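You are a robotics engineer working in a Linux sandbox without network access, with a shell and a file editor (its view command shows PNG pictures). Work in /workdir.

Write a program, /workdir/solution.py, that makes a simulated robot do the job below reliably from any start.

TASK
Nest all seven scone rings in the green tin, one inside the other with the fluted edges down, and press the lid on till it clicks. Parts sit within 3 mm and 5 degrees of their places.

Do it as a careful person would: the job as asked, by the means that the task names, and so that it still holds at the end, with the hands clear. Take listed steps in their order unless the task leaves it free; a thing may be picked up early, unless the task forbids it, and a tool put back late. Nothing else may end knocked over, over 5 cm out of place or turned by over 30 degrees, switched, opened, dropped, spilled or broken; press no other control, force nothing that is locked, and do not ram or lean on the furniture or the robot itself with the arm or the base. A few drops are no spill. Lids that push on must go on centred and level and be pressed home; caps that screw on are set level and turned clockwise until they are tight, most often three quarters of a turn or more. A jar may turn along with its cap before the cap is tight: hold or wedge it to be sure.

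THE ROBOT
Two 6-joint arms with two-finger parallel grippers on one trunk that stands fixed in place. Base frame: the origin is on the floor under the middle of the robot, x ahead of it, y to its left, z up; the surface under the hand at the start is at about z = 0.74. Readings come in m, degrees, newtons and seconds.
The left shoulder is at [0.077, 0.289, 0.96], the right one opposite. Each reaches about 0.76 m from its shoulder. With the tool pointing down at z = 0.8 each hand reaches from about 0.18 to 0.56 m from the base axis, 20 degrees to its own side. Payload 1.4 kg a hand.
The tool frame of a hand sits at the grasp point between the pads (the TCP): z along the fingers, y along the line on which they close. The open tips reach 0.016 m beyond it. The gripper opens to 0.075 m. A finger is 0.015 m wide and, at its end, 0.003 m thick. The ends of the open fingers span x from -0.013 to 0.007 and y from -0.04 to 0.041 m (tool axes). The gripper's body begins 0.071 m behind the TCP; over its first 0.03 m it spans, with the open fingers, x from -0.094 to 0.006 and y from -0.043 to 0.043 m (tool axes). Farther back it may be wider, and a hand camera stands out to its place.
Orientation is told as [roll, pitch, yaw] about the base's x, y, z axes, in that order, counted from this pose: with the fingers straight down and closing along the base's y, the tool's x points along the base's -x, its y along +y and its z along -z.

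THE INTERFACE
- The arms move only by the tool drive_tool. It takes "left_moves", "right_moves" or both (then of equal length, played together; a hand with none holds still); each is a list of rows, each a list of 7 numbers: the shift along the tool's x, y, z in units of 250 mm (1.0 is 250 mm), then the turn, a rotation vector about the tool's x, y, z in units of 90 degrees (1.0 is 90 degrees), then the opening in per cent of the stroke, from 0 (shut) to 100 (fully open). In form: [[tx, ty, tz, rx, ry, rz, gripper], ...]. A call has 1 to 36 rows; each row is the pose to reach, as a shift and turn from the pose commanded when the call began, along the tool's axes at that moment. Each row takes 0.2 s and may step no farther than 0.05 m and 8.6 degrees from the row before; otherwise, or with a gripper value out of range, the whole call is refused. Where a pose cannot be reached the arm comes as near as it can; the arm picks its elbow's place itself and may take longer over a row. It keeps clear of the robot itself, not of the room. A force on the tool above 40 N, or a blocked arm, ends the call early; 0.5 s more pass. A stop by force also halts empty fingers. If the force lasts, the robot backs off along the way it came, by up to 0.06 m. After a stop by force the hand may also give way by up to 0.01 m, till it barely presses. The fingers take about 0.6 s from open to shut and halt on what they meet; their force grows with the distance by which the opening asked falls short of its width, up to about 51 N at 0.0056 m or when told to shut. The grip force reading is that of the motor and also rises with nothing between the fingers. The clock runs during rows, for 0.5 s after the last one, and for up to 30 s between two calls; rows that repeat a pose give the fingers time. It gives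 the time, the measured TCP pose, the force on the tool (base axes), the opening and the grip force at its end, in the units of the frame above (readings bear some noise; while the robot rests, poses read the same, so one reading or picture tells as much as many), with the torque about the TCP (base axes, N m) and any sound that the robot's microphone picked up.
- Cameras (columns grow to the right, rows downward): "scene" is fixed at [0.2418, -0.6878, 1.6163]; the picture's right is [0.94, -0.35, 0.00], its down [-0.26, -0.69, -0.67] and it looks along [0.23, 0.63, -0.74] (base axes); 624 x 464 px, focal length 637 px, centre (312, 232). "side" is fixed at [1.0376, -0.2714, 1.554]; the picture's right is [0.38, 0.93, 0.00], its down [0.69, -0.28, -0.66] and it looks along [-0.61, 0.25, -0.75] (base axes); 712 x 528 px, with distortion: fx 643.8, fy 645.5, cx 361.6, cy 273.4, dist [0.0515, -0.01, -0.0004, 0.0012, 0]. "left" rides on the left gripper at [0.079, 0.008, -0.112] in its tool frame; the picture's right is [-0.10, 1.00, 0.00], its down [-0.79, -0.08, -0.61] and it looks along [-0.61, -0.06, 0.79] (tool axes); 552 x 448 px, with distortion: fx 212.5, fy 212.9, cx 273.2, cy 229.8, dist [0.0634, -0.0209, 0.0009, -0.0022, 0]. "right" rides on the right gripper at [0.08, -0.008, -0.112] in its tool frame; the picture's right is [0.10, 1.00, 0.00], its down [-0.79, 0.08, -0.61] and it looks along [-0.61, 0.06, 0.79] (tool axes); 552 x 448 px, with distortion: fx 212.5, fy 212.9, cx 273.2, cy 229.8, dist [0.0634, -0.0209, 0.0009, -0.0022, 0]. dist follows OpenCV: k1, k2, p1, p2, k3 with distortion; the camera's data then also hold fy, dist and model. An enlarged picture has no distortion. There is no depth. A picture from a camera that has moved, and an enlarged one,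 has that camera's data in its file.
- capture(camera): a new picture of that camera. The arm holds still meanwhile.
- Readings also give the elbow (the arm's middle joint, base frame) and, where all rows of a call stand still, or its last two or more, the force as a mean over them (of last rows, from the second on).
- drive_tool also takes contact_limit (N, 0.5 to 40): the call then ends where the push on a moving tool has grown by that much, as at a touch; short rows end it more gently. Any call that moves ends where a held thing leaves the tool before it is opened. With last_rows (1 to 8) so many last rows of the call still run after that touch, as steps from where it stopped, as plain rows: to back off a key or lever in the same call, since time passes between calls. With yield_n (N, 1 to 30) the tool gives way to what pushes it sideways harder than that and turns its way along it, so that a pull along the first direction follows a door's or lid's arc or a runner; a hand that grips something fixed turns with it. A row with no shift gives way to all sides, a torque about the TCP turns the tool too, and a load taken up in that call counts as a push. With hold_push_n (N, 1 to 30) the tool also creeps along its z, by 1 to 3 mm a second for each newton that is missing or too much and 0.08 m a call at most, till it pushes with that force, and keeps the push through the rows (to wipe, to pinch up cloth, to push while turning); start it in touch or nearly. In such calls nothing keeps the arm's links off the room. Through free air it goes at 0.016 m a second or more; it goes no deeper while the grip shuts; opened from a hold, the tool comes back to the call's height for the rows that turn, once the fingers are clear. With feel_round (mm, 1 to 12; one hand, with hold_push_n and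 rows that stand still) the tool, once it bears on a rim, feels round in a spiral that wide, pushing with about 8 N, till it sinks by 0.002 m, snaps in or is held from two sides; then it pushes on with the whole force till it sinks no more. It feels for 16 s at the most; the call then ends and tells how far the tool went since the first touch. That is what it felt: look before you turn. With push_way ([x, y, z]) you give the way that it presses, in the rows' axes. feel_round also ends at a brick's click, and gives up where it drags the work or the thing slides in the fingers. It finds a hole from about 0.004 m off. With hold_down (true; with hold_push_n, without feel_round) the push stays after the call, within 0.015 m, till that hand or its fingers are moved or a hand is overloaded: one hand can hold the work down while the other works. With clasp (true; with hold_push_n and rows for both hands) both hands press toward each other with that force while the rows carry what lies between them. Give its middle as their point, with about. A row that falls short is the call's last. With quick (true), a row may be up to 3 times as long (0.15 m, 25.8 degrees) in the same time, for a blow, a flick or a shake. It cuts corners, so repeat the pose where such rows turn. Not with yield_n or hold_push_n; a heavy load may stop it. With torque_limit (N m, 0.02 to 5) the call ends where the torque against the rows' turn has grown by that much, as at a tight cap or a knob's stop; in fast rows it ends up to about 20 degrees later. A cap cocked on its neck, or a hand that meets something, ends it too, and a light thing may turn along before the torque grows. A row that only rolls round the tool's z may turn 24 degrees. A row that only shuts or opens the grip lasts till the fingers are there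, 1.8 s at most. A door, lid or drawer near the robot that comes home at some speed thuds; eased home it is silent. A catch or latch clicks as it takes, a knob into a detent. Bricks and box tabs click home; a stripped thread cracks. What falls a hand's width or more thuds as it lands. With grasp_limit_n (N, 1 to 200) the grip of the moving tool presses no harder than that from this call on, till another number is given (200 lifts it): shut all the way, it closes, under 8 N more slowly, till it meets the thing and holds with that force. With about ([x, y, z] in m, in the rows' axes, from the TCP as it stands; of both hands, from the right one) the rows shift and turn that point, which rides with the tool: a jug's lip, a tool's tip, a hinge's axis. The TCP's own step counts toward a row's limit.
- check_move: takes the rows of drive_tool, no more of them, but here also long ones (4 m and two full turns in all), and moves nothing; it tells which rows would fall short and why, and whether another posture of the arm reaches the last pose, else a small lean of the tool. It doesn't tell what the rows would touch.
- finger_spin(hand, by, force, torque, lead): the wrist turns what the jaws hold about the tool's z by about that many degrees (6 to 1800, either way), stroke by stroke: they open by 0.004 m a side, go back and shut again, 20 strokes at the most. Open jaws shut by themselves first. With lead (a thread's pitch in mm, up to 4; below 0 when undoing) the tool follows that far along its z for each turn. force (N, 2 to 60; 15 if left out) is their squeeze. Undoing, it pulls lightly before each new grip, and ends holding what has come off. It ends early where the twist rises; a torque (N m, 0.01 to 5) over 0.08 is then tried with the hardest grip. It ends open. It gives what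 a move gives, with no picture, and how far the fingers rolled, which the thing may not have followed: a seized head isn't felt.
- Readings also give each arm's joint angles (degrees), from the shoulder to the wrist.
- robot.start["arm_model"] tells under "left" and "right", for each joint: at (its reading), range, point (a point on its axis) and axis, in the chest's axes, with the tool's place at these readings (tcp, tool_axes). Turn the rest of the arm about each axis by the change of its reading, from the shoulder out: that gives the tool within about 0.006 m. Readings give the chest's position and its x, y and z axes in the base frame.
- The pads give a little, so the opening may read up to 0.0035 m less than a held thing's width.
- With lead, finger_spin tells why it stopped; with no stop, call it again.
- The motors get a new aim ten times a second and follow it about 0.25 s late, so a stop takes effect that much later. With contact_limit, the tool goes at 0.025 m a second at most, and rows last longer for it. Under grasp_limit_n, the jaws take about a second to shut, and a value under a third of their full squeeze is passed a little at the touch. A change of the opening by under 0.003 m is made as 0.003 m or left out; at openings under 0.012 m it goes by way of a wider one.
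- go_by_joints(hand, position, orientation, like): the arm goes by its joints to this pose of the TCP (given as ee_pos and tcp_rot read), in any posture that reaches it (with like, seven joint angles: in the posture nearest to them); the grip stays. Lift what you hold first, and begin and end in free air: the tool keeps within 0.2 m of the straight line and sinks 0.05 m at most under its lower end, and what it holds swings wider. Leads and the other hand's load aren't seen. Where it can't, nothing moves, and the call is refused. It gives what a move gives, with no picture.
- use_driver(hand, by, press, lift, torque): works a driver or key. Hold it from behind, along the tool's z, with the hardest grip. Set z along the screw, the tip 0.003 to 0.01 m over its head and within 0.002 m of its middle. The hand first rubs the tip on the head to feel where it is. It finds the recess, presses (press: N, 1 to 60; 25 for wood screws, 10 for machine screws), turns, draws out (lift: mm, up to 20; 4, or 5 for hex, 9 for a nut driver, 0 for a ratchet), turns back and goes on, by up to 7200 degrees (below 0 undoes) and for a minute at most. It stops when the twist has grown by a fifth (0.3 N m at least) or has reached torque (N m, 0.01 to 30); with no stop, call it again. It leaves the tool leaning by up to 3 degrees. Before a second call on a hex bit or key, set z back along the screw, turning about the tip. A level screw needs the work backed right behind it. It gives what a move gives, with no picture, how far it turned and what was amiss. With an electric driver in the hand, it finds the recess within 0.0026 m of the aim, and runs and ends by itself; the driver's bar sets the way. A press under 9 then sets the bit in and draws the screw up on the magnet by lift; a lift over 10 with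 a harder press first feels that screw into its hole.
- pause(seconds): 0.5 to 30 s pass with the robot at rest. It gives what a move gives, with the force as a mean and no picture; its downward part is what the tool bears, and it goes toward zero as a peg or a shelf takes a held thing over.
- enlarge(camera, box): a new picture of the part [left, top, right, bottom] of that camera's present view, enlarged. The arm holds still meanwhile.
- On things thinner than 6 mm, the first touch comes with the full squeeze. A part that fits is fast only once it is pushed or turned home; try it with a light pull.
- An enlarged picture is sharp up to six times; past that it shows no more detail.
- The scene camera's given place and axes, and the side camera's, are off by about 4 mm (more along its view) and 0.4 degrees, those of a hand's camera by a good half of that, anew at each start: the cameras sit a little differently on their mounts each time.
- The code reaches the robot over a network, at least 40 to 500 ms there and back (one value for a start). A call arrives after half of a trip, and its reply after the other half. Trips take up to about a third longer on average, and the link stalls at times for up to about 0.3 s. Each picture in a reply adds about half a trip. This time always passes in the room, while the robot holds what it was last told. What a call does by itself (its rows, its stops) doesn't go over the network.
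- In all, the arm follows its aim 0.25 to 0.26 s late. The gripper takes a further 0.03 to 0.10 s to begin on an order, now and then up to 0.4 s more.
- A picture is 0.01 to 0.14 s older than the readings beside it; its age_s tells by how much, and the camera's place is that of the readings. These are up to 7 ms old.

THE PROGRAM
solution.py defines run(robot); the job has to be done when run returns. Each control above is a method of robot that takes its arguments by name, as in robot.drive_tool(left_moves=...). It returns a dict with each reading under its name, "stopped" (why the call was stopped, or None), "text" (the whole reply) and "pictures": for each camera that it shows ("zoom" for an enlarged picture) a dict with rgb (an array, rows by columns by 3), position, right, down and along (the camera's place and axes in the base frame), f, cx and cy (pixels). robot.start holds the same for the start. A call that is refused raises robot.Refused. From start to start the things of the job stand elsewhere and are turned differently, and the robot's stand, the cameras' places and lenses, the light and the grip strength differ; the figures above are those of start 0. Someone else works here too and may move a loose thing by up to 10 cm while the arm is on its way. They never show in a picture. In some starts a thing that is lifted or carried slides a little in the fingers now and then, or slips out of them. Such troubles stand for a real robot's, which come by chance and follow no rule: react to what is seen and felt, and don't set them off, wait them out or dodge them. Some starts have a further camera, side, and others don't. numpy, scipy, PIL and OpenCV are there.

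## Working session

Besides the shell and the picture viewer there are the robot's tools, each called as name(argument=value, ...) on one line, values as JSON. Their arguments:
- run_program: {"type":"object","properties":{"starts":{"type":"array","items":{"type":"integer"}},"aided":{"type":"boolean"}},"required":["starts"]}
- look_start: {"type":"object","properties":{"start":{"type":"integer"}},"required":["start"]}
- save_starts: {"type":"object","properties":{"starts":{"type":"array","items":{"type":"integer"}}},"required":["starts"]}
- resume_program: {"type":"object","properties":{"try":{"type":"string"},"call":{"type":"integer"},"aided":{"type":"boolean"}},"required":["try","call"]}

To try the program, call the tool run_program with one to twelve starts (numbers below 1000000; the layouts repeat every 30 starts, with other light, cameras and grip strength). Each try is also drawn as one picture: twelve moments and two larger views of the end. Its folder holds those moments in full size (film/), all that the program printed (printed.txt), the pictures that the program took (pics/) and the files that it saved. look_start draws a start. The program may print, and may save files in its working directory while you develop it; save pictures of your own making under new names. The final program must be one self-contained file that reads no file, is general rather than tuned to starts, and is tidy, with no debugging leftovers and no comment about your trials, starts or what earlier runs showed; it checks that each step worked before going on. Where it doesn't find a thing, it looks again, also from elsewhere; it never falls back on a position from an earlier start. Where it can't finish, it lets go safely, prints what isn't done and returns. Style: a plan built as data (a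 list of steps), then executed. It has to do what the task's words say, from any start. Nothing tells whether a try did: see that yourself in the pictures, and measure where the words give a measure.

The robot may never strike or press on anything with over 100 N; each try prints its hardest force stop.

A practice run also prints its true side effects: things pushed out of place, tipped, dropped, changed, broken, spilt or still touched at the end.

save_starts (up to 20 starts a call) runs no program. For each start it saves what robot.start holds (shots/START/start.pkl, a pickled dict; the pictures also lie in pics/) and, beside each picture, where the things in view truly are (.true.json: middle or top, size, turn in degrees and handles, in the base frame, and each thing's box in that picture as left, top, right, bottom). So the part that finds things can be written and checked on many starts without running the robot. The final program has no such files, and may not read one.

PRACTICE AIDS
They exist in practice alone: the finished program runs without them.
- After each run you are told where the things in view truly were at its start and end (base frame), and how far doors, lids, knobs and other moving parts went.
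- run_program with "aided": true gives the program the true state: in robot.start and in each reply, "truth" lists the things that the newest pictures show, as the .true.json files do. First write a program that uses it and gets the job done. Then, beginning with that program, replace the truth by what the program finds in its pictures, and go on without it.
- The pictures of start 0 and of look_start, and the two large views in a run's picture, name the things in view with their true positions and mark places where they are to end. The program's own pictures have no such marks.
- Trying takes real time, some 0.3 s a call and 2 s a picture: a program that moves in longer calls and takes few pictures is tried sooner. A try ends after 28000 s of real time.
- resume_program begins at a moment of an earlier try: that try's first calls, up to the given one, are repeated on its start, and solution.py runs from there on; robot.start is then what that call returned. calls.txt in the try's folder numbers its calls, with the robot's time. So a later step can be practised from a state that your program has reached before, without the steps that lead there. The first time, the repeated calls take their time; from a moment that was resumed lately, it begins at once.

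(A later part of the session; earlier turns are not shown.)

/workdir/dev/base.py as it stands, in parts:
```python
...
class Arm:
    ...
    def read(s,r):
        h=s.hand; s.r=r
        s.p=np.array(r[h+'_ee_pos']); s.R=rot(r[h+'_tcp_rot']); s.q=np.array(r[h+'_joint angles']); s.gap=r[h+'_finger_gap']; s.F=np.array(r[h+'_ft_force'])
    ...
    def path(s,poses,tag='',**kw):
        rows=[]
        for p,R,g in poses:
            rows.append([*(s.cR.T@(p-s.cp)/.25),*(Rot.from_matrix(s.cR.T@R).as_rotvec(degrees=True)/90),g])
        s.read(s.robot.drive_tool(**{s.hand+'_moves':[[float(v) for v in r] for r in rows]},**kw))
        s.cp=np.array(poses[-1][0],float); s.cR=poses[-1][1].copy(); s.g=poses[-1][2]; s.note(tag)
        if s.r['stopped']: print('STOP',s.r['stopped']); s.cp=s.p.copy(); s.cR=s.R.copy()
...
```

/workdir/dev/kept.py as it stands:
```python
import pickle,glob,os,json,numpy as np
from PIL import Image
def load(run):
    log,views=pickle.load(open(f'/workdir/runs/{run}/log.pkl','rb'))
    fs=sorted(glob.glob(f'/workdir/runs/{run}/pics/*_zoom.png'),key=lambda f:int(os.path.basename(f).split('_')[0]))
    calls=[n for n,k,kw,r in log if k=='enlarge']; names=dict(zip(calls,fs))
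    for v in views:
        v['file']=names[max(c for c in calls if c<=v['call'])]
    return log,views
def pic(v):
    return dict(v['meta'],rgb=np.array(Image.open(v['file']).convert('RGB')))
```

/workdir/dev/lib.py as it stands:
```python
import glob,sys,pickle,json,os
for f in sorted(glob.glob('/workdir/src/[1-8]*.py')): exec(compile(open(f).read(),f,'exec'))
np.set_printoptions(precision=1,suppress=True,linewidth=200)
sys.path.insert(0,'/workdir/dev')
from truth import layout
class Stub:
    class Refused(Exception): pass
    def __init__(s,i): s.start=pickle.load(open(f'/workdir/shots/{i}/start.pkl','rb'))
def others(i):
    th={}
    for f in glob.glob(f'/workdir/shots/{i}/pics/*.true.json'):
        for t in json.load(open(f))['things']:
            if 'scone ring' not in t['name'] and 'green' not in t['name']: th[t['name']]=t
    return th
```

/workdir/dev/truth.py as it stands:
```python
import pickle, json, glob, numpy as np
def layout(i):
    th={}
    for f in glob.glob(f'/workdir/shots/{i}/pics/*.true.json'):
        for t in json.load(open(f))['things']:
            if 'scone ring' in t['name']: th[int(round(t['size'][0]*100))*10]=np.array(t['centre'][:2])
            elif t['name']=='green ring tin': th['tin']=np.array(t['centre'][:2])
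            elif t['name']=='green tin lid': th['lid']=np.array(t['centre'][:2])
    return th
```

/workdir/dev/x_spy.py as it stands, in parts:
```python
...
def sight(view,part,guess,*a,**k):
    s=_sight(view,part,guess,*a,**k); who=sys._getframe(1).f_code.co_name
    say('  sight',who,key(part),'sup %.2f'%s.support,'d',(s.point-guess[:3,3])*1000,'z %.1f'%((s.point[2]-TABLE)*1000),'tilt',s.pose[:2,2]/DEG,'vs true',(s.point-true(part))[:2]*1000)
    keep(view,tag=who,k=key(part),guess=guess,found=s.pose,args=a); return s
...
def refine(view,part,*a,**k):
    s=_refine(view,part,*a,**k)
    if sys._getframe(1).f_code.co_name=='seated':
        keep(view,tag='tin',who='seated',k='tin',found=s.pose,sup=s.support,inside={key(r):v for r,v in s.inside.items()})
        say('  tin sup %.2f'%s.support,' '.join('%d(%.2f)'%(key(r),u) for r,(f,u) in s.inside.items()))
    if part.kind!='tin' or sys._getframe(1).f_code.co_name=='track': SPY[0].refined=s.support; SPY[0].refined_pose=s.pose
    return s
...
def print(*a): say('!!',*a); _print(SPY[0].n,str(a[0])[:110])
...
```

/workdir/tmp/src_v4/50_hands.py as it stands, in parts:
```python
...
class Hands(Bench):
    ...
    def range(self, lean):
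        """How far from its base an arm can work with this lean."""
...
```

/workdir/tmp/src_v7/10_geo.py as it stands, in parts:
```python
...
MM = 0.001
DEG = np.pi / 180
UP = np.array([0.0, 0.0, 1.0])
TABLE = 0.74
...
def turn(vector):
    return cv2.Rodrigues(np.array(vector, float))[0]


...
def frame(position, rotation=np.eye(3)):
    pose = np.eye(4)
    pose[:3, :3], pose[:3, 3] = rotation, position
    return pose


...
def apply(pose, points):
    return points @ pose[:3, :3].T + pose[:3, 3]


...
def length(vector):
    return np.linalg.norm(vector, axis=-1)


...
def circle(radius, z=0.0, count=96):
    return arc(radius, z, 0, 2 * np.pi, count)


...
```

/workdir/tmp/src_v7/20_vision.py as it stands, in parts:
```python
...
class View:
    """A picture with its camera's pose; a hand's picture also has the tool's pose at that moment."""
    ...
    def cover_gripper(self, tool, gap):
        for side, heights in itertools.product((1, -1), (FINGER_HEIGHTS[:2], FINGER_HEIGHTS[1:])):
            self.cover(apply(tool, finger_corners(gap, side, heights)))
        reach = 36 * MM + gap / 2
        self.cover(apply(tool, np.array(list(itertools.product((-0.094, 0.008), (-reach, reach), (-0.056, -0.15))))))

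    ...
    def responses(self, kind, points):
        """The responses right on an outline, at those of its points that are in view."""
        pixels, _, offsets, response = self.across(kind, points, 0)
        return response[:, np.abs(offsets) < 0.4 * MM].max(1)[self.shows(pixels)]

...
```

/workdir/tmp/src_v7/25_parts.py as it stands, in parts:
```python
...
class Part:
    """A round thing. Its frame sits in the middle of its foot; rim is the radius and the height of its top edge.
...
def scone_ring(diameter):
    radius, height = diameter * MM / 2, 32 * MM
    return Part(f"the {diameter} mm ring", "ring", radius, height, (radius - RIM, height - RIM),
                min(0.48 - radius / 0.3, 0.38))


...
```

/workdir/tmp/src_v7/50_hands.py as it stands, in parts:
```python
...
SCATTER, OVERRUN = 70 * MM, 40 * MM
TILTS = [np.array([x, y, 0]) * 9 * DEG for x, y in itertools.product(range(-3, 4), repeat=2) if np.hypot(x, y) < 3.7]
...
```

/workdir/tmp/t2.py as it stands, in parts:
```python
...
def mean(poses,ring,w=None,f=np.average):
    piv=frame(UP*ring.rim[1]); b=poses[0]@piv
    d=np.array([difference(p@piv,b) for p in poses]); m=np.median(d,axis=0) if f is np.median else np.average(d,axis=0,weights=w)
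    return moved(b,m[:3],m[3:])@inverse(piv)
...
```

```bash
cd /workdir; cat > dev/clutter.py <<'EOF'
exec(open('/workdir/dev/lib.py').read())
import kept
from PIL import Image
from multiprocessing import Pool
B=type('B',(),{})
parts={d:scone_ring(d) for d in range(30,100,10)}
parts['tin']=Part("the tin", "tin", 51 * MM, 40 * MM, (49.8 * MM, 39.8 * MM), 0.25)
parts['lid']=Part("the lid", "lid", 55 * MM, 33 * MM, (54.5 * MM, 10.5 * MM), 0.22)
def clutter(view,part,pose):
    r=np.concatenate([view.responses('ring',apply(pose,circle(part.radius+m*MM,part.rim[1]))) for m in (5,9,13)])
    return (r.mean(),np.median(r)) if len(r) else (0,0)
def one(run):
    out=[]
    try: log,views=kept.load(run)
    except Exception as e: return out
    gap=.075
    for v in views:
        if v['tag']!='glance': continue
        p=parts[v['k']]; view=View(kept.pic(v),v['pose'],v['tool']); view.cover_gripper(v['tool'],gap)
        s=refine(view,p,v['found'],1*MM,windows=(0.7,))
        t=v['truth'].get(v['k']); err=length(np.array(t['centre'][:2])-v['found'][:2,3]) if t else np.nan
        out.append((run,v['call'],v['k'],s.support,p.enough_support,err,*clutter(view,p,s.pose),v['file']))
    return out
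if __name__=='__main__':
    runs=[os.path.basename(d) for pat in sys.argv[1:] for d in sorted(glob.glob('/workdir/runs/'+pat))]
    R=sum(Pool(8).map(one,runs),[]); pickle.dump(R,open('/workdir/tmp/clutter.pkl','wb'))
    np.set_printoptions(precision=2)
    ok=[r for r in R if r[5]<.03 and r[3]>.8*r[4]]; bad=[r for r in R if not r[5]<.03 and r[3]>.8*r[4]]
    print(len(R),len(ok),len(bad))
    for k in parts:
        a=np.array([r[3:8] for r in ok if r[2]==k]); print(k,len(a),'sup',np.percentile(a[:,0],[0,2,50]),'mean',np.percentile(a[:,3],[50,98,100]),'med',np.percentile(a[:,4],[50,98,100]))
    for r in sorted(bad,key=lambda r:-r[7])[:40]: print(r[0],r[1],r[2],'sup %.2f bar %.2f err %.2f mean %.2f med %.2f'%r[3:8],os.path.basename(r[8]))
EOF
nproc; time python3 dev/clutter.py '033*' '036*' '037*' '038*' '039*' '040*'
```

```text
2
1707 1474 86
30 160 sup [0.45 0.49 0.66] mean [0.04 0.08 0.09] med [0.03 0.05 0.05]
40 158 sup [0.42 0.54 0.67] mean [0.04 0.07 0.08] med [0.03 0.05 0.06]
50 148 sup [0.57 0.59 0.69] mean [0.04 0.07 0.07] med [0.03 0.05 0.05]
60 173 sup [0.31 0.43 0.63] mean [0.05 0.1  0.28] med [0.04 0.06 0.18]
70 146 sup [0.35 0.36 0.65] mean [0.05 0.07 0.09] med [0.03 0.05 0.05]
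80 146 sup [0.4  0.48 0.63] mean [0.05 0.09 0.09] med [0.04 0.05 0.06]
90 124 sup [0.34 0.48 0.65] mean [0.05 0.07 0.09] med [0.04 0.05 0.07]
tin 273 sup [0.28 0.33 0.46] mean [0.08 0.1  0.11] med [0.04 0.06 0.07]
lid 146 sup [0.18 0.24 0.46] mean [0.07 0.11 0.12] med [0.05 0.07 0.08]
038_start141 268 90 sup 0.34 bar 0.33 err 0.63 mean 0.29 med 0.28 304_zoom.png
040_start195 114 60 sup 0.34 bar 0.38 err 0.52 mean 0.27 med 0.27 133_zoom.png
040_start195 112 60 sup 0.41 bar 0.38 err 0.51 mean 0.29 med 0.27 131_zoom.png
038_start160 580 80 sup 0.32 bar 0.35 err 0.60 mean 0.24 med 0.22 630_zoom.png
038_start148 582 70 sup 0.31 bar 0.36 err 0.08 mean 0.28 med 0.21 633_zoom.png
038_start148 451 70 sup 0.33 bar 0.36 err 0.08 mean 0.27 med 0.20 498_zoom.png
037_start165 270 90 sup 0.28 bar 0.33 err 0.64 mean 0.24 med 0.20 307_zoom.png
038_start160 578 80 sup 0.34 bar 0.35 err 0.60 mean 0.23 med 0.19 628_zoom.png
038_start160 383 80 sup 0.32 bar 0.35 err 0.57 mean 0.23 med 0.19 426_zoom.png
037_start165 372 90 sup 0.27 bar 0.33 err 0.62 mean 0.25 med 0.19 414_zoom.png
037_start161 441 80 sup 0.30 bar 0.35 err 0.48 mean 0.22 med 0.18 487_zoom.png
037_start161 549 80 sup 0.32 bar 0.35 err 0.49 mean 0.23 med 0.18 598_zoom.png
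038_start160 587 80 sup 0.32 bar 0.35 err 0.44 mean 0.22 med 0.17 637_zoom.png
038_start160 589 80 sup 0.30 bar 0.35 err 0.43 mean 0.22 med 0.17 639_zoom.png
038_start157 932 60 sup 0.33 bar 0.38 err 0.58 mean 0.22 med 0.15 991_zoom.png
040_start195 89 60 sup 0.33 bar 0.38 err 0.46 mean 0.21 med 0.15 105_zoom.png
040_start195 87 60 sup 0.45 bar 0.38 err 0.42 mean 0.21 med 0.14 103_zoom.png
038_start157 762 60 sup 0.35 bar 0.38 err 0.57 mean 0.20 med 0.14 818_zoom.png
038_start165 292 80 sup 0.32 bar 0.35 err 0.08 mean 0.18 med 0.14 327_zoom.png
038_start157 934 60 sup 0.35 bar 0.38 err 0.57 mean 0.20 med 0.14 993_zoom.png
038_start157 936 60 sup 0.35 bar 0.38 err 0.59 mean 0.19 med 0.13 995_zoom.png
038_start157 760 60 sup 0.35 bar 0.38 err 0.55 mean 0.20 med 0.13 816_zoom.png
038_start157 930 60 sup 0.35 bar 0.38 err 0.56 mean 0.20 med 0.12 989_zoom.png
038_start160 354 80 sup 0.28 bar 0.35 err 0.42 mean 0.17 med 0.11 395_zoom.png
038_start160 547 80 sup 0.32 bar 0.35 err 0.42 mean 0.17 med 0.11 596_zoom.png
038_start157 783 60 sup 0.34 bar 0.38 err 0.55 mean 0.17 med 0.11 839_zoom.png
038_start157 961 60 sup 0.34 bar 0.38 err 0.54 mean 0.16 med 0.11 1021_zoom.png
038_start157 959 60 sup 0.33 bar 0.38 err 0.53 mean 0.16 med 0.11 1019_zoom.png
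038_start160 392 80 sup 0.32 bar 0.35 err 0.41 mean 0.16 med 0.11 435_zoom.png
038_start157 781 60 sup 0.36 bar 0.38 err 0.55 mean 0.18 med 0.10 837_zoom.png
038_start165 290 80 sup 0.31 bar 0.35 err 0.08 mean 0.17 med 0.10 325_zoom.png
037_start161 390 80 sup 0.33 bar 0.35 err 0.11 mean 0.18 med 0.10 434_zoom.png
038_start165 205 80 sup 0.32 bar 0.35 err 0.08 mean 0.15 med 0.10 235_zoom.png
038_start160 390 80 sup 0.30 bar 0.35 err 0.41 mean 0.16 med 0.09 433_zoom.png
039_start194 730 lid sup 0.23 bar 0.22 err 0.03 mean 0.13 med 0.08 781_zoom.png
039_start194 649 lid sup 0.21 bar 0.22 err 0.03 mean 0.12 med 0.08 698_zoom.png
039_start194 811 lid sup 0.23 bar 0.22 err 0.03 mean 0.14 med 0.07 863_zoom.png
040_start187 649 lid sup 0.53 bar 0.22 err 0.03 mean 0.08 med 0.06 700_zoom.png
039_start184 55 lid sup 0.23 bar 0.22 err 0.60 mean 0.11 med 0.05 067_zoom.png
039_start194 894 lid sup 0.24 bar 0.22 err 0.04 mean 0.12 med 0.05 948_zoom.png
real	0m25.409s
user	0m47.436s
sys	0m1.330s
```

```bash
cd /workdir; python3 - <<'EOF'
import pickle,os
R=pickle.load(open('tmp/clutter.pkl','rb'))
for r in R:
    if (not r[5]<.03 and r[3]-2*max(r[6]-.1,0)>.8*r[4] and r[2]!='lid') or (r[5]<.03 and r[3]>r[4] and r[3]-2*max(r[6]-.1,0)<r[4]): print(r[0],r[1],r[2],'sup %.2f bar %.2f err %.3f mean %.2f med %.2f'%r[3:8],os.path.basename(r[8]))
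EOF
grep -h -E "RETRIEVE [0-9]|FALLEN [0-9]" runs/038*/trace.txt | cut -c1-130 | head -70
```

```text
037_start165 314 90 sup 0.27 bar 0.33 err 0.378 mean 0.07 med 0.02 353_zoom.png
037_start165 340 90 sup 0.27 bar 0.33 err 0.375 mean 0.07 med 0.03 380_zoom.png
038_start149 329 tin sup 0.53 bar 0.25 err 0.502 mean 0.11 med 0.04 367_zoom.png
038_start157 876 60 sup 0.39 bar 0.38 err 0.014 mean 0.23 med 0.13 934_zoom.png
039_start187 54 70 sup 0.47 bar 0.36 err 0.035 mean 0.06 med 0.04 064_zoom.png
039_start187 56 90 sup 0.50 bar 0.33 err 0.042 mean 0.06 med 0.05 066_zoom.png
039_start187 58 tin sup 0.52 bar 0.25 err 0.036 mean 0.08 med 0.04 069_zoom.png
039_start187 64 40 sup 0.51 bar 0.38 err 0.032 mean 0.04 med 0.02 077_zoom.png
039_start187 66 40 sup 0.45 bar 0.38 err 0.034 mean 0.04 med 0.02 079_zoom.png
039_start187 68 30 sup 0.48 bar 0.38 err 0.031 mean 0.04 med 0.02 081_zoom.png
039_start187 70 30 sup 0.47 bar 0.38 err 0.031 mean 0.04 med 0.02 084_zoom.png
039_start187 426 40 sup 0.52 bar 0.38 err 0.031 mean 0.03 med 0.02 468_zoom.png
039_start187 444 40 sup 0.50 bar 0.38 err 0.031 mean 0.03 med 0.02 487_zoom.png
039_start187 507 30 sup 0.51 bar 0.38 err 0.031 mean 0.04 med 0.02 553_zoom.png
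039_start187 519 30 sup 0.43 bar 0.38 err 0.032 mean 0.03 med 0.01 565_zoom.png
039_start191 770 lid sup 0.23 bar 0.22 err 0.024 mean 0.12 med 0.06 820_zoom.png
040_start187 54 70 sup 0.47 bar 0.36 err 0.034 mean 0.06 med 0.04 064_zoom.png
040_start187 56 90 sup 0.50 bar 0.33 err 0.042 mean 0.06 med 0.05 066_zoom.png
040_start187 58 tin sup 0.52 bar 0.25 err 0.036 mean 0.08 med 0.05 069_zoom.png
040_start187 64 40 sup 0.51 bar 0.38 err 0.032 mean 0.04 med 0.01 077_zoom.png
040_start187 66 40 sup 0.45 bar 0.38 err 0.032 mean 0.04 med 0.01 079_zoom.png
040_start187 68 30 sup 0.48 bar 0.38 err 0.031 mean 0.04 med 0.02 081_zoom.png
040_start187 70 30 sup 0.47 bar 0.38 err 0.032 mean 0.04 med 0.02 084_zoom.png
165 FALLEN 90 true tilt 35 z 23 found tilt 35 z 26 err [-6.6 -4.4 -0. ]
184 RETRIEVE 90 left true rel tin [43. 49. 19.] tilt 35 cpu 12
190 FALLEN 90 true tilt 35 z 23 found tilt 36 z 26 err [-6.4 -5.1 -0.5]
209 RETRIEVE 90 left true rel tin [43. 49. 19.] tilt 35 cpu 13
215 FALLEN 90 true tilt 35 z 23 found tilt 36 z 26 err [-6.8 -4.6 -0.1]
234 RETRIEVE 90 left true rel tin [43. 49. 19.] tilt 35 cpu 11
297 RETRIEVE 90 left true rel tin [43. 49. 19.] tilt 35 cpu 0
303 FALLEN 90 true tilt 35 z 23 none
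303 RETRIEVE 90 left true rel tin [43. 49. 19.] tilt 35 cpu 12
228 FALLEN 90 true tilt 0 z 40 found tilt 0 z 41 err [-7.1  2.6  0.6]
242 RETRIEVE 90 picked true rel tin [ 15. -18.  36.] tilt 0 cpu 12
426 FALLEN 70 true tilt 45 z 20 found tilt 31 z 33 err [-79.8  19.2  10.7]
429 RETRIEVE 70 left true rel tin [ 68. -23.  16.] tilt 45 cpu 11
433 FALLEN 70 true tilt 45 z 20 found tilt 31 z 40 err [-85.1  23.5  17.3]
436 RETRIEVE 70 left true rel tin [ 68. -23.  16.] tilt 45 cpu 12
440 FALLEN 70 true tilt 45 z 20 found tilt 27 z 37 err [-86.4  16.   14.8]
445 RETRIEVE 70 left true rel tin [ 68. -23.  16.] tilt 45 cpu 12
548 FALLEN 70 true tilt 45 z 20 found tilt 35 z 38 err [-83.7  22.1  15.2]
551 RETRIEVE 70 left true rel tin [ 68. -23.  16.] tilt 45 cpu 10
555 FALLEN 70 true tilt 45 z 20 found tilt 41 z 44 err [-85.4  23.1  20.2]
569 RETRIEVE 70 left true rel tin [ 68. -23.  16.] tilt 45 cpu 12
573 FALLEN 70 true tilt 45 z 20 found tilt 30 z 39 err [-85.6  24.1  16.8]
578 RETRIEVE 70 left true rel tin [ 68. -23.  16.] tilt 45 cpu 11
683 FALLEN 70 true tilt 45 z 20 found tilt 27 z 37 err [-85.5  24.6  15.2]
686 RETRIEVE 70 left true rel tin [ 68. -23.  16.] tilt 45 cpu 12
690 FALLEN 70 true tilt 45 z 20 found tilt 28 z 28 err [-80.2  20.1   5.8]
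695 RETRIEVE 70 left true rel tin [ 68. -23.  16.] tilt 45 cpu 14
699 FALLEN 70 true tilt 45 z 20 found tilt 37 z 38 err [-83.2  21.3  14.6]
702 RETRIEVE 70 left true rel tin [ 68. -23.  16.] tilt 45 cpu 13
249 FALLEN 70 true tilt 44 z 20 found tilt 10 z 33 err [-57.6  42.5  12.5]
269 RETRIEVE 70 picked true rel tin [ 42. -57.  16.] tilt 44 cpu 12
116 FALLEN 90 true tilt 29 z 24 found tilt 29 z 26 err [ 4.6 -1.   0.3]
128 RETRIEVE 90 picked true rel tin [ 0.  0. 20.] tilt 29 cpu 13
135 FALLEN 90 true tilt 29 z 23 found tilt 29 z 26 err [ 3.8 -0.7  1.1]
156 RETRIEVE 90 left true rel tin [ 1.  0. 19.] tilt 29 cpu 12
161 FALLEN 90 true tilt 29 z 23 found tilt 29 z 26 err [ 3.4 -0.6  0.7]
182 RETRIEVE 90 left true rel tin [ 1.  0. 19.] tilt 29 cpu 11
282 FALLEN 90 true tilt 29 z 23 found tilt 29 z 25 err [2.2 0.6 0.4]
294 RETRIEVE 90 picked true rel tin [ 1.  0. 19.] tilt 29 cpu 12
301 FALLEN 90 true tilt 28 z 23 found tilt 29 z 25 err [ 3.9 -0.7  0.3]
315 RETRIEVE 90 picked true rel tin [ 0.  0. 19.] tilt 28 cpu 12
203 FALLEN 70 true tilt 180 z 0 found tilt 29 z 33 err [-122.1   64.3   30.9]
206 RETRIEVE 70 left true rel tin [115. -69.  -4.] tilt 180 cpu 11
210 FALLEN 70 true tilt 180 z 0 found tilt 18 z 34 err [-130.7   66.9   33.3]
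215 RETRIEVE 70 left true rel tin [115. -69.  -4.] tilt 180 cpu 9
220 FALLEN 70 true tilt 180 z 0 found tilt 17 z 34 err [-133.4   67.4   33.8]
233 RETRIEVE 70 left true rel tin [115. -69.  -4.] tilt 180 cpu 10
366 FALLEN 70 true tilt 180 z 0 found tilt 2 z 1 err [-2.4  1.7  0.8]
366 RETRIEVE 70 left true rel tin [115. -69.  -4.] tilt 180 cpu 12
190 FALLEN 80 true tilt 90 z 24 none
190 RETRIEVE 80 left true rel tin [-14.  85.  20.] tilt 90 cpu 10
120 FALLEN 90 true tilt 44 z 27 found tilt 43 z 32 err [3.5 4.3 0.5]
137 RETRIEVE 90 left true rel tin [-41. -27.  23.] tilt 44 cpu 11
142 FALLEN 90 true tilt 52 z 29 found tilt 50 z 35 err [4.8 3.2 0.4]
151 RETRIEVE 90 left true rel tin [-38. -21.  25.] tilt 52 cpu 10
155 FALLEN 90 true tilt 35 z 22 found tilt 39 z 31 err [2.9 2.7 5.6]
169 RETRIEVE 90 picked true rel tin [-61. -27.  18.] tilt 35 cpu 13
206 FALLEN 90 true tilt 38 z 24 found tilt 36 z 28 err [4.5 2.6 0.9]
220 RETRIEVE 90 picked true rel tin [-58. -11.  20.] tilt 38 cpu 12
367 FALLEN 80 true tilt 39 z 21 found tilt 38 z 25 err [4.  3.  0.8]
383 RETRIEVE 80 picked true rel tin [-22. -66.  17.] tilt 39 cpu 11
515 FALLEN 70 true tilt 13 z 37 found tilt 13 z 38 err [3.6 5.2 0.9]
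531 RETRIEVE 70 picked true rel tin [-10.  16.  33.] tilt 13 cpu 11
653 FALLEN 60 true tilt 60 z 26 found tilt 39 z 49 err [-14.7  -6.7  19.3]
656 RETRIEVE 60 left true rel tin [ 1.  1. 22.] tilt 60 cpu 11
660 FALLEN 60 true tilt 60 z 26 found tilt 41 z 2 err [ 25.1  -4.6 -27.5]
687 RETRIEVE 60 left true rel tin [ 1.  1. 22.] tilt 60 cpu 14
692 FALLEN 60 true tilt 59 z 25 found tilt 38 z -13 err [ 47.7   4.9 -41.7]
702 RETRIEVE 60 left true rel tin [ 0.  1. 21.] tilt 59 cpu 11
817 FALLEN 60 true tilt 59 z 25 found tilt 29 z 33 err [-3.1 -1.2  5.9]
```

```bash
cd /workdir; cat dev/slips.py | head -30; for r in 028 029 031 033 036 039 040; do for d in runs/${r}_*; do grep -H -E "held thing left|has slipped" $d/printed.txt | grep -v "press the lid" | sed 's/runs.//; s/.printed.txt//' | cut -c1-140; done; done; grep -H -E "held thing left|has slipped" runs/041*/printed.txt | cut -c1-170
```

```text
import pickle,glob,sys,numpy as np
np.set_printoptions(suppress=True,linewidth=200)
for f in sorted(sum([glob.glob(f'runs/{a}*/log.pkl') for a in sys.argv[1].split(',')],[])):
    log,views=pickle.load(open(f,'rb')); t0=None; k0=0
    for n,k,kw,r in log:
        if k=='drive_tool':
            h=list(kw)[0].split('_')[0]
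            if r.get('stopped') and 'held' in str(r['stopped']): print(f[5:-8],n,'grip no',k0,'t since close',round(r['clock']-t0,1),'rows',len(kw[h+'_moves']),'moved',np.round(np.array(r[h+'_ee_pos'])-p0,3),r['stopped'][:18],'gap',g0)
            rows=np.array(kw[h+'_moves'])
            if len(rows)==2 and rows[-1,6]==0 and not rows[:,:6].round(6).any(): t0=r['clock']; p0=np.array(r[h+'_ee_pos']); k0+=1; g0=r[h+'_finger_gap']
028_start124:128 Could not nest the 90 mm ring: the left arm stopped short (stopped in row 10 (left hand): the held thing left 
031_start145:290 Could not nest the 60 mm ring: the left arm stopped short (stopped in row 5 (left hand): the held thing left t
033_start158:358 Could not nest the 60 mm ring: the left arm stopped short (stopped in row 5 (left hand): the held thing left t
040_start195:684 Could not back off: the left arm stopped short (stopped in row 7 (left hand): the held thing left the tool; th
runs/041_start199/printed.txt:Could not press the lid on: the right arm stopped short (stopped in row 11 (right hand): the held thing left the tool; the commanded pose is
runs/041_start205/printed.txt:Could not nest the 80 mm ring: the left arm stopped short (stopped in row 7 (left hand): the held thing left the tool; the commanded pose is
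runs/041_start208/printed.txt:Could not press the lid on: the lid has slipped.
```

```bash
cd /workdir; python3 dev/slips.py 028,029,031,033,036,039,040 | cut -c1-150; for r in 028 029 031 033 036 041; do echo $r $(ls -d runs/${r}_* | wc -l); done; cat runs/031_start128/printed.txt | cut -c1-150| head; cat dev/drift.py | head -30; cat dev/end.py
```

```text
028_start124 128 grip no 2 t since close 3.0 rows 10 moved [-0.001  0.001  0.053] stopped in row 10  gap 0.0013
029_start126 449 grip no 9 t since close 5.4 rows 18 moved [-0.002 -0.086  0.064] stopped in row 3 ( gap 0.0225
031_start118 451 grip no 9 t since close 5.0 rows 10 moved [ 0.018 -0.17   0.077] stopped in row 7 ( gap 0.0223
031_start145 290 grip no 5 t since close 2.1 rows 10 moved [ 0.    -0.     0.027] stopped in row 5 ( gap 0.058
031_start158 558 grip no 11 t since close 2.9 rows 11 moved [0.001 0.001 0.045] stopped in row 8 ( gap 0.0226
033_start158 358 grip no 7 t since close 2.4 rows 12 moved [ 0.004 -0.001  0.027] stopped in row 5 ( gap 0.058
036_start171 592 grip no 11 t since close 5.7 rows 17 moved [ 0.037 -0.149  0.074] stopped in row 6 ( gap 0.0222
036_start172 81 grip no 1 t since close 2.6 rows 10 moved [0.001 0.001 0.035] stopped in row 6 ( gap 0.003
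040_start195 143 grip no 1 t since close 2.1 rows 11 moved [0.001 0.    0.029] stopped in row 6 ( gap 0.0034
040_start195 684 grip no 16 t since close 2.4 rows 11 moved [0.002 0.001 0.039] stopped in row 7 ( gap 0.0228
028 12
029 12
031 12
033 6
036 12
041 12
271 Could not nest the 70 mm ring: the 70 mm ring is no longer where it was.
357 Could not nest the 70 mm ring: the 70 mm ring is nowhere to be seen.
445 Could not nest the 70 mm ring: the 70 mm ring is nowhere to be seen.
537 Could not nest the 70 mm ring: the 70 mm ring is nowhere to be seen.
625 Could not nest the 70 mm ring: the 70 mm ring is nowhere to be seen.
713 Could not nest the 70 mm ring: the 70 mm ring is nowhere to be seen.
714 Not done: nest the 70 mm ring; centre the 70 mm ring; nest the 60 mm ring; centre the 60 mm ring; nest the 50 
import pickle,sys,glob,numpy as np
np.set_printoptions(precision=1,suppress=True,linewidth=200)
allm=[]
for run in sorted(sum([glob.glob(f'runs/{a}*') for a in sys.argv[1].split(',')],[])):
    log,views=pickle.load(open(run+'/log.pkl','rb'))
    a=[v for v in views if v['tag']=='tin' and v['who']=='seated' and v['inside'] and v['sup']>.25 and v['inside'][min(v['inside'])][1]>.35]
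    if not a or 30 not in a[-1]['inside']: continue
    out=[]
    for k in range(90,20,-10):
        first=[v for v in a if min(v['inside'])==k][-1]['inside'][k][0]*1000; last=a[-1]['inside'][k][0]*1000
        if np.linalg.norm(last-first)>.7: out.append('%d %s->%s'%(k,first,last))
    m=max(np.linalg.norm(o) for o,s in a[-1]['inside'].values())*1000; allm.append(m)
    if out or m>2: print(run[5:],'max %.1f'%m,out)
print(len(allm),np.sort(allm))
"""end.py run-prefix: final state from the last truths + troubles"""
import sys,glob,pickle,numpy as np,re
for run in sorted(sum([glob.glob(f'/workdir/runs/{a}*') for a in sys.argv[1].split(',')],[])):
    T=open(run+'/trace.txt').read().split('\n')
    print(run.split('/')[-1],[re.sub('Could not |the | mm ring','',l)[:90] for l in T if '!!' in l and 'All seven' not in l])
```

```bash
cd /workdir; cat dev/land.py; ls -t tmp/*.py | head -12; sed -n 1,200p runs/038_start141/trace.txt | sed -n '/DROP 90/,$p' | cut -c1-170 | head -30; cat dev/x_droplid.py | head -30
```

```text
import sys; sys.path.insert(0,'dev')
from lib import *
rows=[]
for run in sorted(sum([glob.glob(f'runs/{a}*') for a in sys.argv[1].split(',')],[])):
    log,views=pickle.load(open(f'{run}/log.pkl','rb')); last=None
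    for v in views:
        if v['tag']=='tin' and 'mid' in v: last=v
        elif v['tag']=='tin' and v['who']=='seated' and last and v['call']-last['call']<6 and last['held'] in v['inside']:
            k=last['held']; off,sup=v['inside'][k]; Z=last['Z']; t=(np.array(v['truth'][k]['centre'])-v['truth']['tin']['centre'])@Z*1000
            rows.append((k,*last['mid'],*(np.r_[off,0]@Z*1000)[:2],*t[:2],*last['err'][:2],sup)); 
            if len(sys.argv)>2 or length(t[:2])>2.1: print(run[5:],v['call'],k,'mid',last['mid'],'err',last['err'],'landed',(np.r_[off,0]@Z*1000)[:2],'true',t[:2],'sup %.2f'%sup)
            last=None
R=np.array(rows); np.set_printoptions(precision=2)
for nm,s in(('wall',R[:,0]>60),('60,50',(R[:,0]<=60)&(R[:,0]>40)),('40,30',R[:,0]<=40)):
    r=R[s]; print(nm,len(r),'landed',r[:,4:6].mean(0),r[:,4:6].std(0),'shift',(r[:,4:6]-r[:,1:3]).mean(0),(r[:,4:6]-r[:,1:3]).std(0),'err',r[:,8:10].mean(0),r[:,8:10].std(0),'seat est-true',(r[:,4:6]-r[:,6:8]).mean(0),(r[:,4:6]-r[:,6:8]).std(0))
tmp/fv.py
tmp/final_candidate_1.py
tmp/before_wrap.py
tmp/marg2.py
tmp/marg.py
tmp/fall.py
tmp/fz.py
tmp/sup2.py
tmp/sup.py
tmp/drops.py
tmp/ret.py
tmp/own.py
159 DROP 90 at 83
159 !! Could not nest the 90 mm ring: dropped.
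165   sight fallen_pose 90 sup 0.54 d [-14.8 -19.1  -4. ] z 26.0 tilt [21.9 25.1] vs true [-12.7 -11.4]
165   sight fallen_pose 90 sup 0.54 d [-15.  -19.   -3.8] z 26.2 tilt [22. 25.] vs true [-12.9 -11.3]
165 FALLEN 90 true tilt 35 z 23 found tilt 35 z 26 err [-6.6 -4.4 -0. ]
184 RETRIEVE 90 left true rel tin [43. 49. 19.] tilt 35 cpu 12
184 !! Could not back off: the left arm stopped short (out of reach).
190   sight fallen_pose 90 sup 0.53 d [ 0.  -0.6 -4.1] z 25.9 tilt [21.8 25.3] vs true [-12.7 -12. ]
190   sight fallen_pose 90 sup 0.53 d [ 0.1 -0.7 -4.3] z 25.7 tilt [21.8 25.3] vs true [-12.6 -12. ]
190 FALLEN 90 true tilt 35 z 23 found tilt 36 z 26 err [-6.4 -5.1 -0.5]
209 RETRIEVE 90 left true rel tin [43. 49. 19.] tilt 35 cpu 13
209 !! Could not back off: the left arm stopped short (out of reach).
215   sight fallen_pose 90 sup 0.54 d [-0.5  0.4 -4.1] z 25.9 tilt [21.8 25.2] vs true [-12.9 -11.7]
215   sight fallen_pose 90 sup 0.54 d [-0.5  0.4 -4.2] z 25.8 tilt [21.8 25.2] vs true [-12.9 -11.7]
215 FALLEN 90 true tilt 35 z 23 found tilt 36 z 26 err [-6.8 -4.6 -0.1]
234 RETRIEVE 90 left true rel tin [43. 49. 19.] tilt 35 cpu 11
234 !! Could not back off: the left arm stopped short (out of reach).
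236   sight glance tin sup 0.44 d [ 0.1 -0.1 -0. ] z -0.0 tilt [-0.1  0.5] vs true [-7.1 -6.1]
236   learn left [ 0.5 -0.   0.1  1.1 -0.2 -2.8]
238   sight spot_tin tin sup 0.45 d [-0.5 -0.2 -0. ] z -0.0 tilt [0.  0.4] vs true [-7.7 -6.2]
238   tin sup 0.44 90(0.08)
238 seated 90 False 
240   sight glance 90 sup 0.16 d [10.   6.4 -6. ] z -6.0 tilt [2.  2.4] vs true [-2.9 -5.3]
266   sight glance 90 sup 0.25 d [-19.4  12.2  11.5] z 11.5 tilt [-1.5  0.2] vs true [-374.4  451.2]
268   sight glance 90 sup 0.34 d [ 21.5 -11.9   5.5] z 5.5 tilt [-2.1  0.5] vs true [-484.5  403.1]
268   learn left [ 0.3 -0.1  0.3  1.  -0.5 -3.9]
270   sight glance 80 sup 0.63 d [-2.1 -2.8 -0.4] z -0.4 tilt [0.1 0.3] vs true [-6.1 -4.4]
270   learn left [ 0.3 -0.1  0.2  1.  -0.4 -3.8]
272   sight glance 70 sup 0.63 d [-3.2 -1.6  2.6] z 2.6 tilt [0.  0.6] vs true [-9. -9.]
272   learn left [ 0.3 -0.1  0.2  1.  -0.5 -4. ]
# dev: lets parts fall near the tin
RNG=np.random.default_rng(); DROPS={'lid':2,90:0,80:0,70:0,60:0,50:0,40:0,30:0}
_carry=Hands.carry
def carry(job,g,place,height=CARRY):
    k=key(g.part)
    if sys._getframe(1).f_code.co_name not in('nest','shut','droplid') or not DROPS[k]: return _carry(job,g,place,height)
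    DROPS[k]-=1; way=unit(g.pose[:2,3]-place); d=RNG.uniform(0.003,0.045+g.part.radius)
    _carry(job,g,place+way*d,height); g.arm.grip(g.arm.gap+12*MM)
    g.arm.go(moved(g.arm.pose,np.r_[-way*0.04,0.012])); g.arm.grip(0); g.arm.reply['stopped']='held thing left'
    say('DROP',k,'at %.0f'%(d*1000)); raise Trouble('dropped')
Hands.carry=carry
_retrieve=Hands.retrieve_lid
def retrieve(job):
    part=job.lid
    n=len(SPY[0].lines); m=len(SPY[0].views); t0=time.process_time()
    try: _retrieve(job)
    finally:
        L=SPY[0].lines[n:]; many=[l for l in L if 'sight <listcomp>' in l or 'sight fallen_pose' in l]; best=sorted(many,key=lambda l:l.split('sup ')[1][:4])[-2:]
        SPY[0].lines[n:]=[l for l in L if l not in many or l in best]
        V=SPY[0].views[m:]; t=V[0]['truth'] if V else {}; k=key(part)
        if k in t: say('RETRIEVE',k,'picked' if job.held else 'left','true rel tin',(np.array(t[k]['centre'])-t['tin']['centre'])*1000,'tilt',t[k].get('tilt'),'cpu %.0f'%(time.process_time()-t0))
Hands.retrieve_lid=retrieve

def _fp(r,job,arm,part):
    t=SPY[0].truth.get(key(part),{})
    say('FALLEN',key(part),'true tilt',t.get('tilt'),'z %.0f'%((true(part)[2]-TABLE)*1000-16),*(['none'] if r is None else ['found tilt %.0f z %.0f err'%(np.arccos(r[2,2])/DEG,(r[2,3]-TABLE)*1000),(apply(r,UP*part.height/2)-true(part))*1000]))
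wrap(Hands,'fallen_pose',_fp)
```

```bash
cd /workdir; cat > dev/fallen.py <<'EOF'
exec(open('/workdir/dev/clutter.py').read().split('def one')[0])
def cases(run):
    try: log,views=kept.load(run)
    except Exception: return []
    out=[]; seen=set()
    for i,v in enumerate(views[:-2]):
        if v['tag']=='inspect' and views[i+1]['tag']=='inspect' and views[i+2]['tag'] in('<listcomp>','fallen_pose'):
            k=views[i+2]['k']; t=views[i+2]['truth']
            if k not in t: continue
            sig=(k,tuple(np.round(t[k]['centre'],2)))
            if sig in seen: continue
            seen.add(sig); out.append((run,v,views[i+1],k,views[i+2]['guess'],t))
    return out
def one(c):
    run,a,b,k,guess,t=c; part=parts[k]; V=[]
    for v in (a,b):
        view=View(kept.pic(v),v['pose'],v['tool']); view.cover_gripper(v['tool'],.075); V.append(view)
    foot=guess[:3,3]; guesses=[frame(foot)]+[frame(foot+UP*30*MM,turn(x)) for x in TILTS]; rows=[]
    for g in guesses:
        f=sight(V[0],part,g,SCATTER,16*MM,5*DEG); s=refine(V[1],part,f.pose,2*MM,2*DEG)
        rows.append(dict(pose=f.pose,s=(f.support,s.support),c=(clutter(V[0],part,f.pose)[0],clutter(V[1],part,s.pose)[0])))
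    return dict(run=run,call=a['call'],k=k,truth=t,rows=rows,files=(a['file'],b['file']))
if __name__=='__main__':
    runs=[os.path.basename(d) for pat in sys.argv[2:] for d in sorted(glob.glob('/workdir/runs/'+pat))]
    C=sum(map(cases,runs),[]); print(len(C),flush=True)
    pickle.dump(Pool(2).map(one,C,1),open(sys.argv[1],'wb'))
EOF
cat > tmp/fe.py <<'EOF'
exec(open('/workdir/dev/clutter.py').read().split('def one')[0])
for c in pickle.load(open(sys.argv[1],'rb')):
    p=parts[c['k']]; t=c['truth'][c['k']]; tin=np.array(c['truth']['tin']['centre']); out=[]
    for pen in (0,1):
        sc=[np.mean([s-pen*2*max(cl-.1,0) for s,cl in zip(r['s'],r['c'])]) if (length(r['pose'][:2,3]-tin[:2])>.045 or r['pose'][2,3]>TABLE+.026) else 0 for r in c['rows']]
        r=c['rows'][int(np.argmax(sc))]; e=length(apply(r['pose'],UP*p.height/2)-t['centre'])*1000
        out.append('%s %.2f err %3.0f tilt %2.0f cl %.2f'%('TAKE' if max(sc)>p.enough_support else 'none',max(sc),e,np.arccos(r['pose'][2,2])/DEG,np.mean(r['c'])))
    if c['k']!='lid' or out[0][:4]!=out[1][:4]: print(c['run'][:3],c['run'][-3:],c['call'],c['k'],'tilt',t.get('tilt'),'d %.0f'%(1000*length(tin[:2]-t['centre'][:2])),'|',' | '.join(out))
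EOF
time OMP_NUM_THREADS=1 timeout 570 python3 dev/fallen.py tmp/fallen_a.pkl '038*' ; python3 tmp/fe.py tmp/fallen_a.pkl
```

```text
24
038 141 163 90 tilt 35 d 65 | TAKE 0.53 err   8 tilt 35 cl 0.04 | TAKE 0.53 err   8 tilt 35 cl 0.04
038 148 226 90 tilt 0 d 23 | TAKE 0.62 err   8 tilt  0 cl 0.08 | TAKE 0.62 err   8 tilt  0 cl 0.08
038 148 424 70 tilt 45 d 72 | TAKE 0.47 err  84 tilt 26 cl 0.23 | none 0.35 err  91 tilt  9 cl 0.11
038 149 247 70 tilt 44 d 71 | TAKE 0.50 err  73 tilt 10 cl 0.23 | TAKE 0.43 err   5 tilt 44 cl 0.05
038 151 114 90 tilt 29 d 0 | TAKE 0.73 err   5 tilt 29 cl 0.12 | TAKE 0.69 err   5 tilt 29 cl 0.12
038 151 133 90 tilt 29 d 1 | TAKE 0.73 err   4 tilt 29 cl 0.12 | TAKE 0.69 err   4 tilt 29 cl 0.12
038 151 299 90 tilt 28 d 0 | TAKE 0.49 err  11 tilt 28 cl 0.09 | TAKE 0.49 err  11 tilt 28 cl 0.09
038 153 201 70 tilt 180 d 134 | TAKE 0.52 err 141 tilt 29 cl 0.23 | none 0.30 err 163 tilt  4 cl 0.16
038 155 188 80 tilt 90 d 86 | TAKE 0.41 err  70 tilt  1 cl 0.17 | none 0.29 err  76 tilt 22 cl 0.12
038 157 118 90 tilt 44 d 49 | TAKE 0.55 err   6 tilt 42 cl 0.08 | TAKE 0.55 err   6 tilt 42 cl 0.08
038 157 140 90 tilt 52 d 43 | TAKE 0.39 err   7 tilt 15 cl 0.11 | TAKE 0.37 err   8 tilt 40 cl 0.07
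038 157 153 90 tilt 35 d 67 | TAKE 0.56 err   6 tilt 35 cl 0.06 | TAKE 0.56 err   6 tilt 35 cl 0.06
038 157 204 90 tilt 38 d 59 | TAKE 0.60 err   5 tilt 35 cl 0.06 | TAKE 0.60 err   5 tilt 35 cl 0.06
038 157 365 80 tilt 39 d 70 | TAKE 0.57 err   5 tilt 38 cl 0.08 | TAKE 0.57 err   5 tilt 38 cl 0.08
038 157 513 70 tilt 13 d 19 | TAKE 0.62 err   6 tilt 13 cl 0.09 | TAKE 0.61 err   6 tilt 13 cl 0.09
038 157 651 60 tilt 60 d 1 | TAKE 0.47 err  28 tilt 12 cl 0.20 | none 0.27 err  29 tilt 11 cl 0.20
038 157 1001 60 tilt 85 d 4 | none 0.04 err 373 tilt 33 cl 0.02 | none 0.04 err 373 tilt 33 cl 0.02
038 159 116 90 tilt 36 d 64 | TAKE 0.55 err   4 tilt 36 cl 0.07 | TAKE 0.55 err   4 tilt 36 cl 0.07
038 159 267 80 tilt 47 d 1 | TAKE 0.44 err  21 tilt  1 cl 0.17 | none 0.30 err  20 tilt  0 cl 0.17
038 159 288 80 tilt 0 d 6 | TAKE 0.51 err  39 tilt  1 cl 0.18 | TAKE 0.36 err  39 tilt  1 cl 0.18
038 160 116 90 tilt 32 d 77 | TAKE 0.58 err   2 tilt 32 cl 0.07 | TAKE 0.58 err   2 tilt 32 cl 0.07
038 160 251 80 tilt 41 d 67 | TAKE 0.53 err   4 tilt 40 cl 0.04 | TAKE 0.53 err   4 tilt 40 cl 0.04
038 165 197 80 tilt 90 d 86 | TAKE 0.40 err  66 tilt  0 cl 0.14 | none 0.32 err  66 tilt  0 cl 0.14
real	1m36.870s
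user	3m7.207s
sys	0m0.316s
```

```bash
cd /workdir; grep -h -E "FALLEN lid|picked lid|RETRIEVE" runs/040*/trace.txt | grep -A2 -E "FALLEN lid true tilt [1-9][0-9]" | cut -c1-140 | head -50; grep -n "unit(arm.base - \(part\|lid\).place)" tmp/src_v*/*.py src/*.py | cut -c1-220
```

```text
495 FALLEN lid true tilt 27 z 23 found tilt 26 z 24 err [-0.3  8.  -0.5]
509 picked lid right lean 20 gap 22.6 grip_height 17.4 tilt [-10.6  23.3]
509 RETRIEVE lid picked true rel tin [-27.  64.  19.] tilt 27 cpu 5
--
548 FALLEN lid true tilt 27 z 23 found tilt 26 z 24 err [-3.4  8.7  0.3]
562 picked lid right lean 25 gap 22.9 grip_height 16.3 tilt [-17.8  17.6]
562 RETRIEVE lid picked true rel tin [-47.  51.  19.] tilt 27 cpu 6
--
561 FALLEN lid true tilt 29 z 24 found tilt 29 z 32 err [13.6 24.4  6. ]
581 picked lid left lean 35 gap 22.3 grip_height 17.4 tilt [ 6.7 27.1]
581 RETRIEVE lid picked true rel tin [ 4. 66. 20.] tilt 29 cpu 6
--
518 FALLEN lid true tilt 10 z 37 found tilt 9 z 38 err [3.  5.7 1.1]
532 picked lid left lean 25 gap 22.6 grip_height 15.2 tilt [-5.   7.5]
532 RETRIEVE lid picked true rel tin [-13.  15.  33.] tilt 10 cpu 6
--
569 FALLEN lid true tilt 28 z 24 found tilt 27 z 24 err [ 3.2  6.4 -1.1]
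583 picked lid left lean 26 gap 22.4 grip_height 16.6 tilt [-10.3  23.8]
583 RETRIEVE lid picked true rel tin [-23.  62.  20.] tilt 28 cpu 6
--
511 FALLEN lid true tilt 25 z 22 found tilt 25 z 24 err [-0.3  7.1  1.1]
525 picked lid left lean 25 gap 22.6 grip_height 16.2 tilt [11.8 21.2]
525 RETRIEVE lid picked true rel tin [39. 68. 18.] tilt 25 cpu 7
--
612 FALLEN lid true tilt 16 z 33 found tilt 15 z 35 err [-2.3  2.6  1.9]
626 picked lid right lean 20 gap 22.7 grip_height 16.9 tilt [ 1.  15.2]
626 RETRIEVE lid picked true rel tin [ 1. 45. 29.] tilt 16 cpu 6
--
663 FALLEN lid true tilt 26 z 23 found tilt 26 z 24 err [-1.9  0.3 -0.2]
681 picked lid right lean 20 gap 22.7 grip_height 16.4 tilt [24.6  6.1]
681 RETRIEVE lid picked true rel tin [68. 16. 19.] tilt 26 cpu 6
--
476 FALLEN lid true tilt 27 z 23 found tilt 25 z 24 err [ 1.  -3.   0.1]
492 picked lid left lean 28 gap 21.4 grip_height 15.6 tilt [ 9.2 22.2]
492 RETRIEVE lid picked true rel tin [ 7. 68. 19.] tilt 27 cpu 7
--
620 FALLEN lid true tilt 27 z 23 found tilt 27 z 24 err [ 5.5  0.9 -0.1]
634 picked lid left lean 20 gap 22.8 grip_height 16.1 tilt [18.2 19.9]
634 RETRIEVE lid picked true rel tin [43. 53. 19.] tilt 27 cpu 7
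--
671 FALLEN lid true tilt 26 z 23 found tilt 26 z 22 err [ 7.7 -0.8 -1.7]
684 RETRIEVE lid picked true rel tin [55. 43. 19.] tilt 26 cpu 5
692 FALLEN lid true tilt 27 z 23 found tilt 26 z 23 err [ 5.5 -1.4 -1.5]
706 picked lid left lean 20 gap 22.4 grip_height 15.0 tilt [21.6 13.2]
706 RETRIEVE lid picked true rel tin [57. 39. 19.] tilt 27 cpu 7
--
582 FALLEN lid true tilt 28 z 24 none
582 RETRIEVE lid left true rel tin [-24.  62.  20.] tilt 28 cpu 5
541 picked lid left lean 20 gap 22.5 grip_height 16.2 tilt [ 0.3 -0.1]
--
tmp/src_v6/50_hands.py:223:                self.pick(arm, part, self.lean(arm, part, part.place) + max(axis[:2] @ unit(arm.base - part.place), 0))
tmp/src_v7/50_hands.py:227:                self.pick(arm, lid, self.lean(arm, lid, lid.place) + max(axis[:2] @ unit(arm.base - lid.place), 0))
src/50_hands.py:227:                self.pick(arm, lid, self.lean(arm, lid, lid.place) + max(axis[:2] @ unit(arm.base - lid.place), 0))
```

```bash
cd /workdir; cat runs/041_start209/printed.txt; awk '$2>700' runs/041_start209/calls.txt | awk '{printf "%s(%s %s) ", $1,$2,substr($4,1,3)}'; cp solution.py tmp/keep_final1.py; cmp solution.py tmp/final_candidate_1.py && echo same
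cat > solution.py <<'EOF'
import numpy as np
def run(robot):
    for cam in ("left", "right", "scene"):
        r = robot.capture(camera=cam)
        t = [x for x in r.get("truth", []) if "ring" in x["name"] or "lid" in x["name"]]
        tin = [x for x in t if x["name"] == "green ring tin"]
        if tin:
            print(cam, tin[0]["centre"], [(round(max(x["size"][:2]) * 1000), np.round((np.array(x["centre"]) - tin[0]["centre"]) * 1000, 1).tolist()) for x in t])
EOF
```

```text
All seven rings are nested in the tin and the lid has clicked on.
555(701.6 dri) 556(703.7 dri) 557(704.0 che) 558(705.6 dri) 559(708.6 dri) 560(708.9 enl) 561(711.1 dri) 562(711.3 enl) 563(713.1 dri) 564(713.4 enl) 565(715.2 dri) 566(715.4 enl) 567(717.0 dri) 568(717.3 enl) 569(718.8 dri) 570(721.6 dri) 571(721.9 enl) 572(724.6 dri) 573(727.6 dri) 574(727.9 enl) 575(728.5 enl) 576(729.1 enl) 577(731.3 dri) 578(731.5 enl) 579(732.0 enl) 580(733.9 dri) 581(734.1 enl) 582(734.6 enl) 583(736.4 dri) 584(736.7 enl) 585(737.2 enl) 586(739.0 dri) 587(739.2 enl) 588(739.7 enl) 589(741.5 dri) 590(741.8 enl) 591(742.3 enl) 592(743.9 dri) 593(744.1 enl) 594(744.6 enl) 595(746.2 dri) 596(746.5 enl) 597(747.0 enl) 598(748.6 dri) 599(748.8 enl) 600(749.3 enl) 601(750.9 dri) 602(751.2 enl) 603(751.7 enl) 604(753.1 dri) 605(755.1 dri) 606(755.3 enl) 607(757.4 dri) 608(761.6 dri) 609(764.4 dri) 610(764.7 enl) 611(767.3 dri) 612(767.5 enl) 613(769.9 dri) 614(770.1 enl) 615(772.5 dri) 616(772.7 enl) 617(774.8 dri) 618(775.1 enl) 619(777.2 dri) 620(777.4 enl) 621(779.5 dri) 622(779.7 enl) 623(781.9 dri) 624(782.1 enl) 625(784.2 dri) 626(784.5 enl) 627(786.6 dri) 628(786.9 enl) 629(789.0 dri) 630(789.2 enl) 631(791.5 dri) 632(791.7 enl) 633(794.5 dri) 634(794.7 enl) 635(796.9 dri) 636(798.3 dri) 637(798.5 enl) 638(801.2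 dri) 639(801.5 enl) 640(803.9 dri) 641(804.1 enl) 642(806.5 dri) 643(806.7 enl) 644(808.9 dri) 645(809.1 enl) 646(811.2 dri) 647(811.4 enl) 648(813.6 dri) 649(813.8 enl) 650(816.6 dri) 651(816.9 enl) 652(817.9 che) 653(819.3 dri) 654(821.5 dri) 655(821.8 enl) 656(823.8 dri) 657(824.0 enl) 658(826.1 dri) 659(826.3 enl) 660(828.3 dri) 661(828.6 enl) 662(830.2 dri) 663(830.5 enl) 664(832.1 dri) 665(834.8 dri) 666(835.1 enl) 667(837.4 dri) 668(841.2 dri) 669(841.5 enl) 670(842.2 enl) 671(842.8 enl) 672(845.0 dri) 673(845.3 enl) 674(845.8 enl) 675(847.6 dri) 676(847.8 enl) 677(848.3 enl) 678(849.9 dri) 679(850.1 enl) 680(850.6 enl) 681(852.3 dri) 682(852.5 enl) 683(853.0 enl) 684(854.6 dri) 685(854.9 enl) 686(855.4 enl) 687(857.2 dri) 688(858.8 dri) 689(860.4 dri) 690(861.9 dri) 691(863.5 dri) 692(865.6 dri) 693(867.0 dri) 694(869.1 dri) 695(869.6 enl) 696(872.6 dri) 697(876.4 dri) same
```

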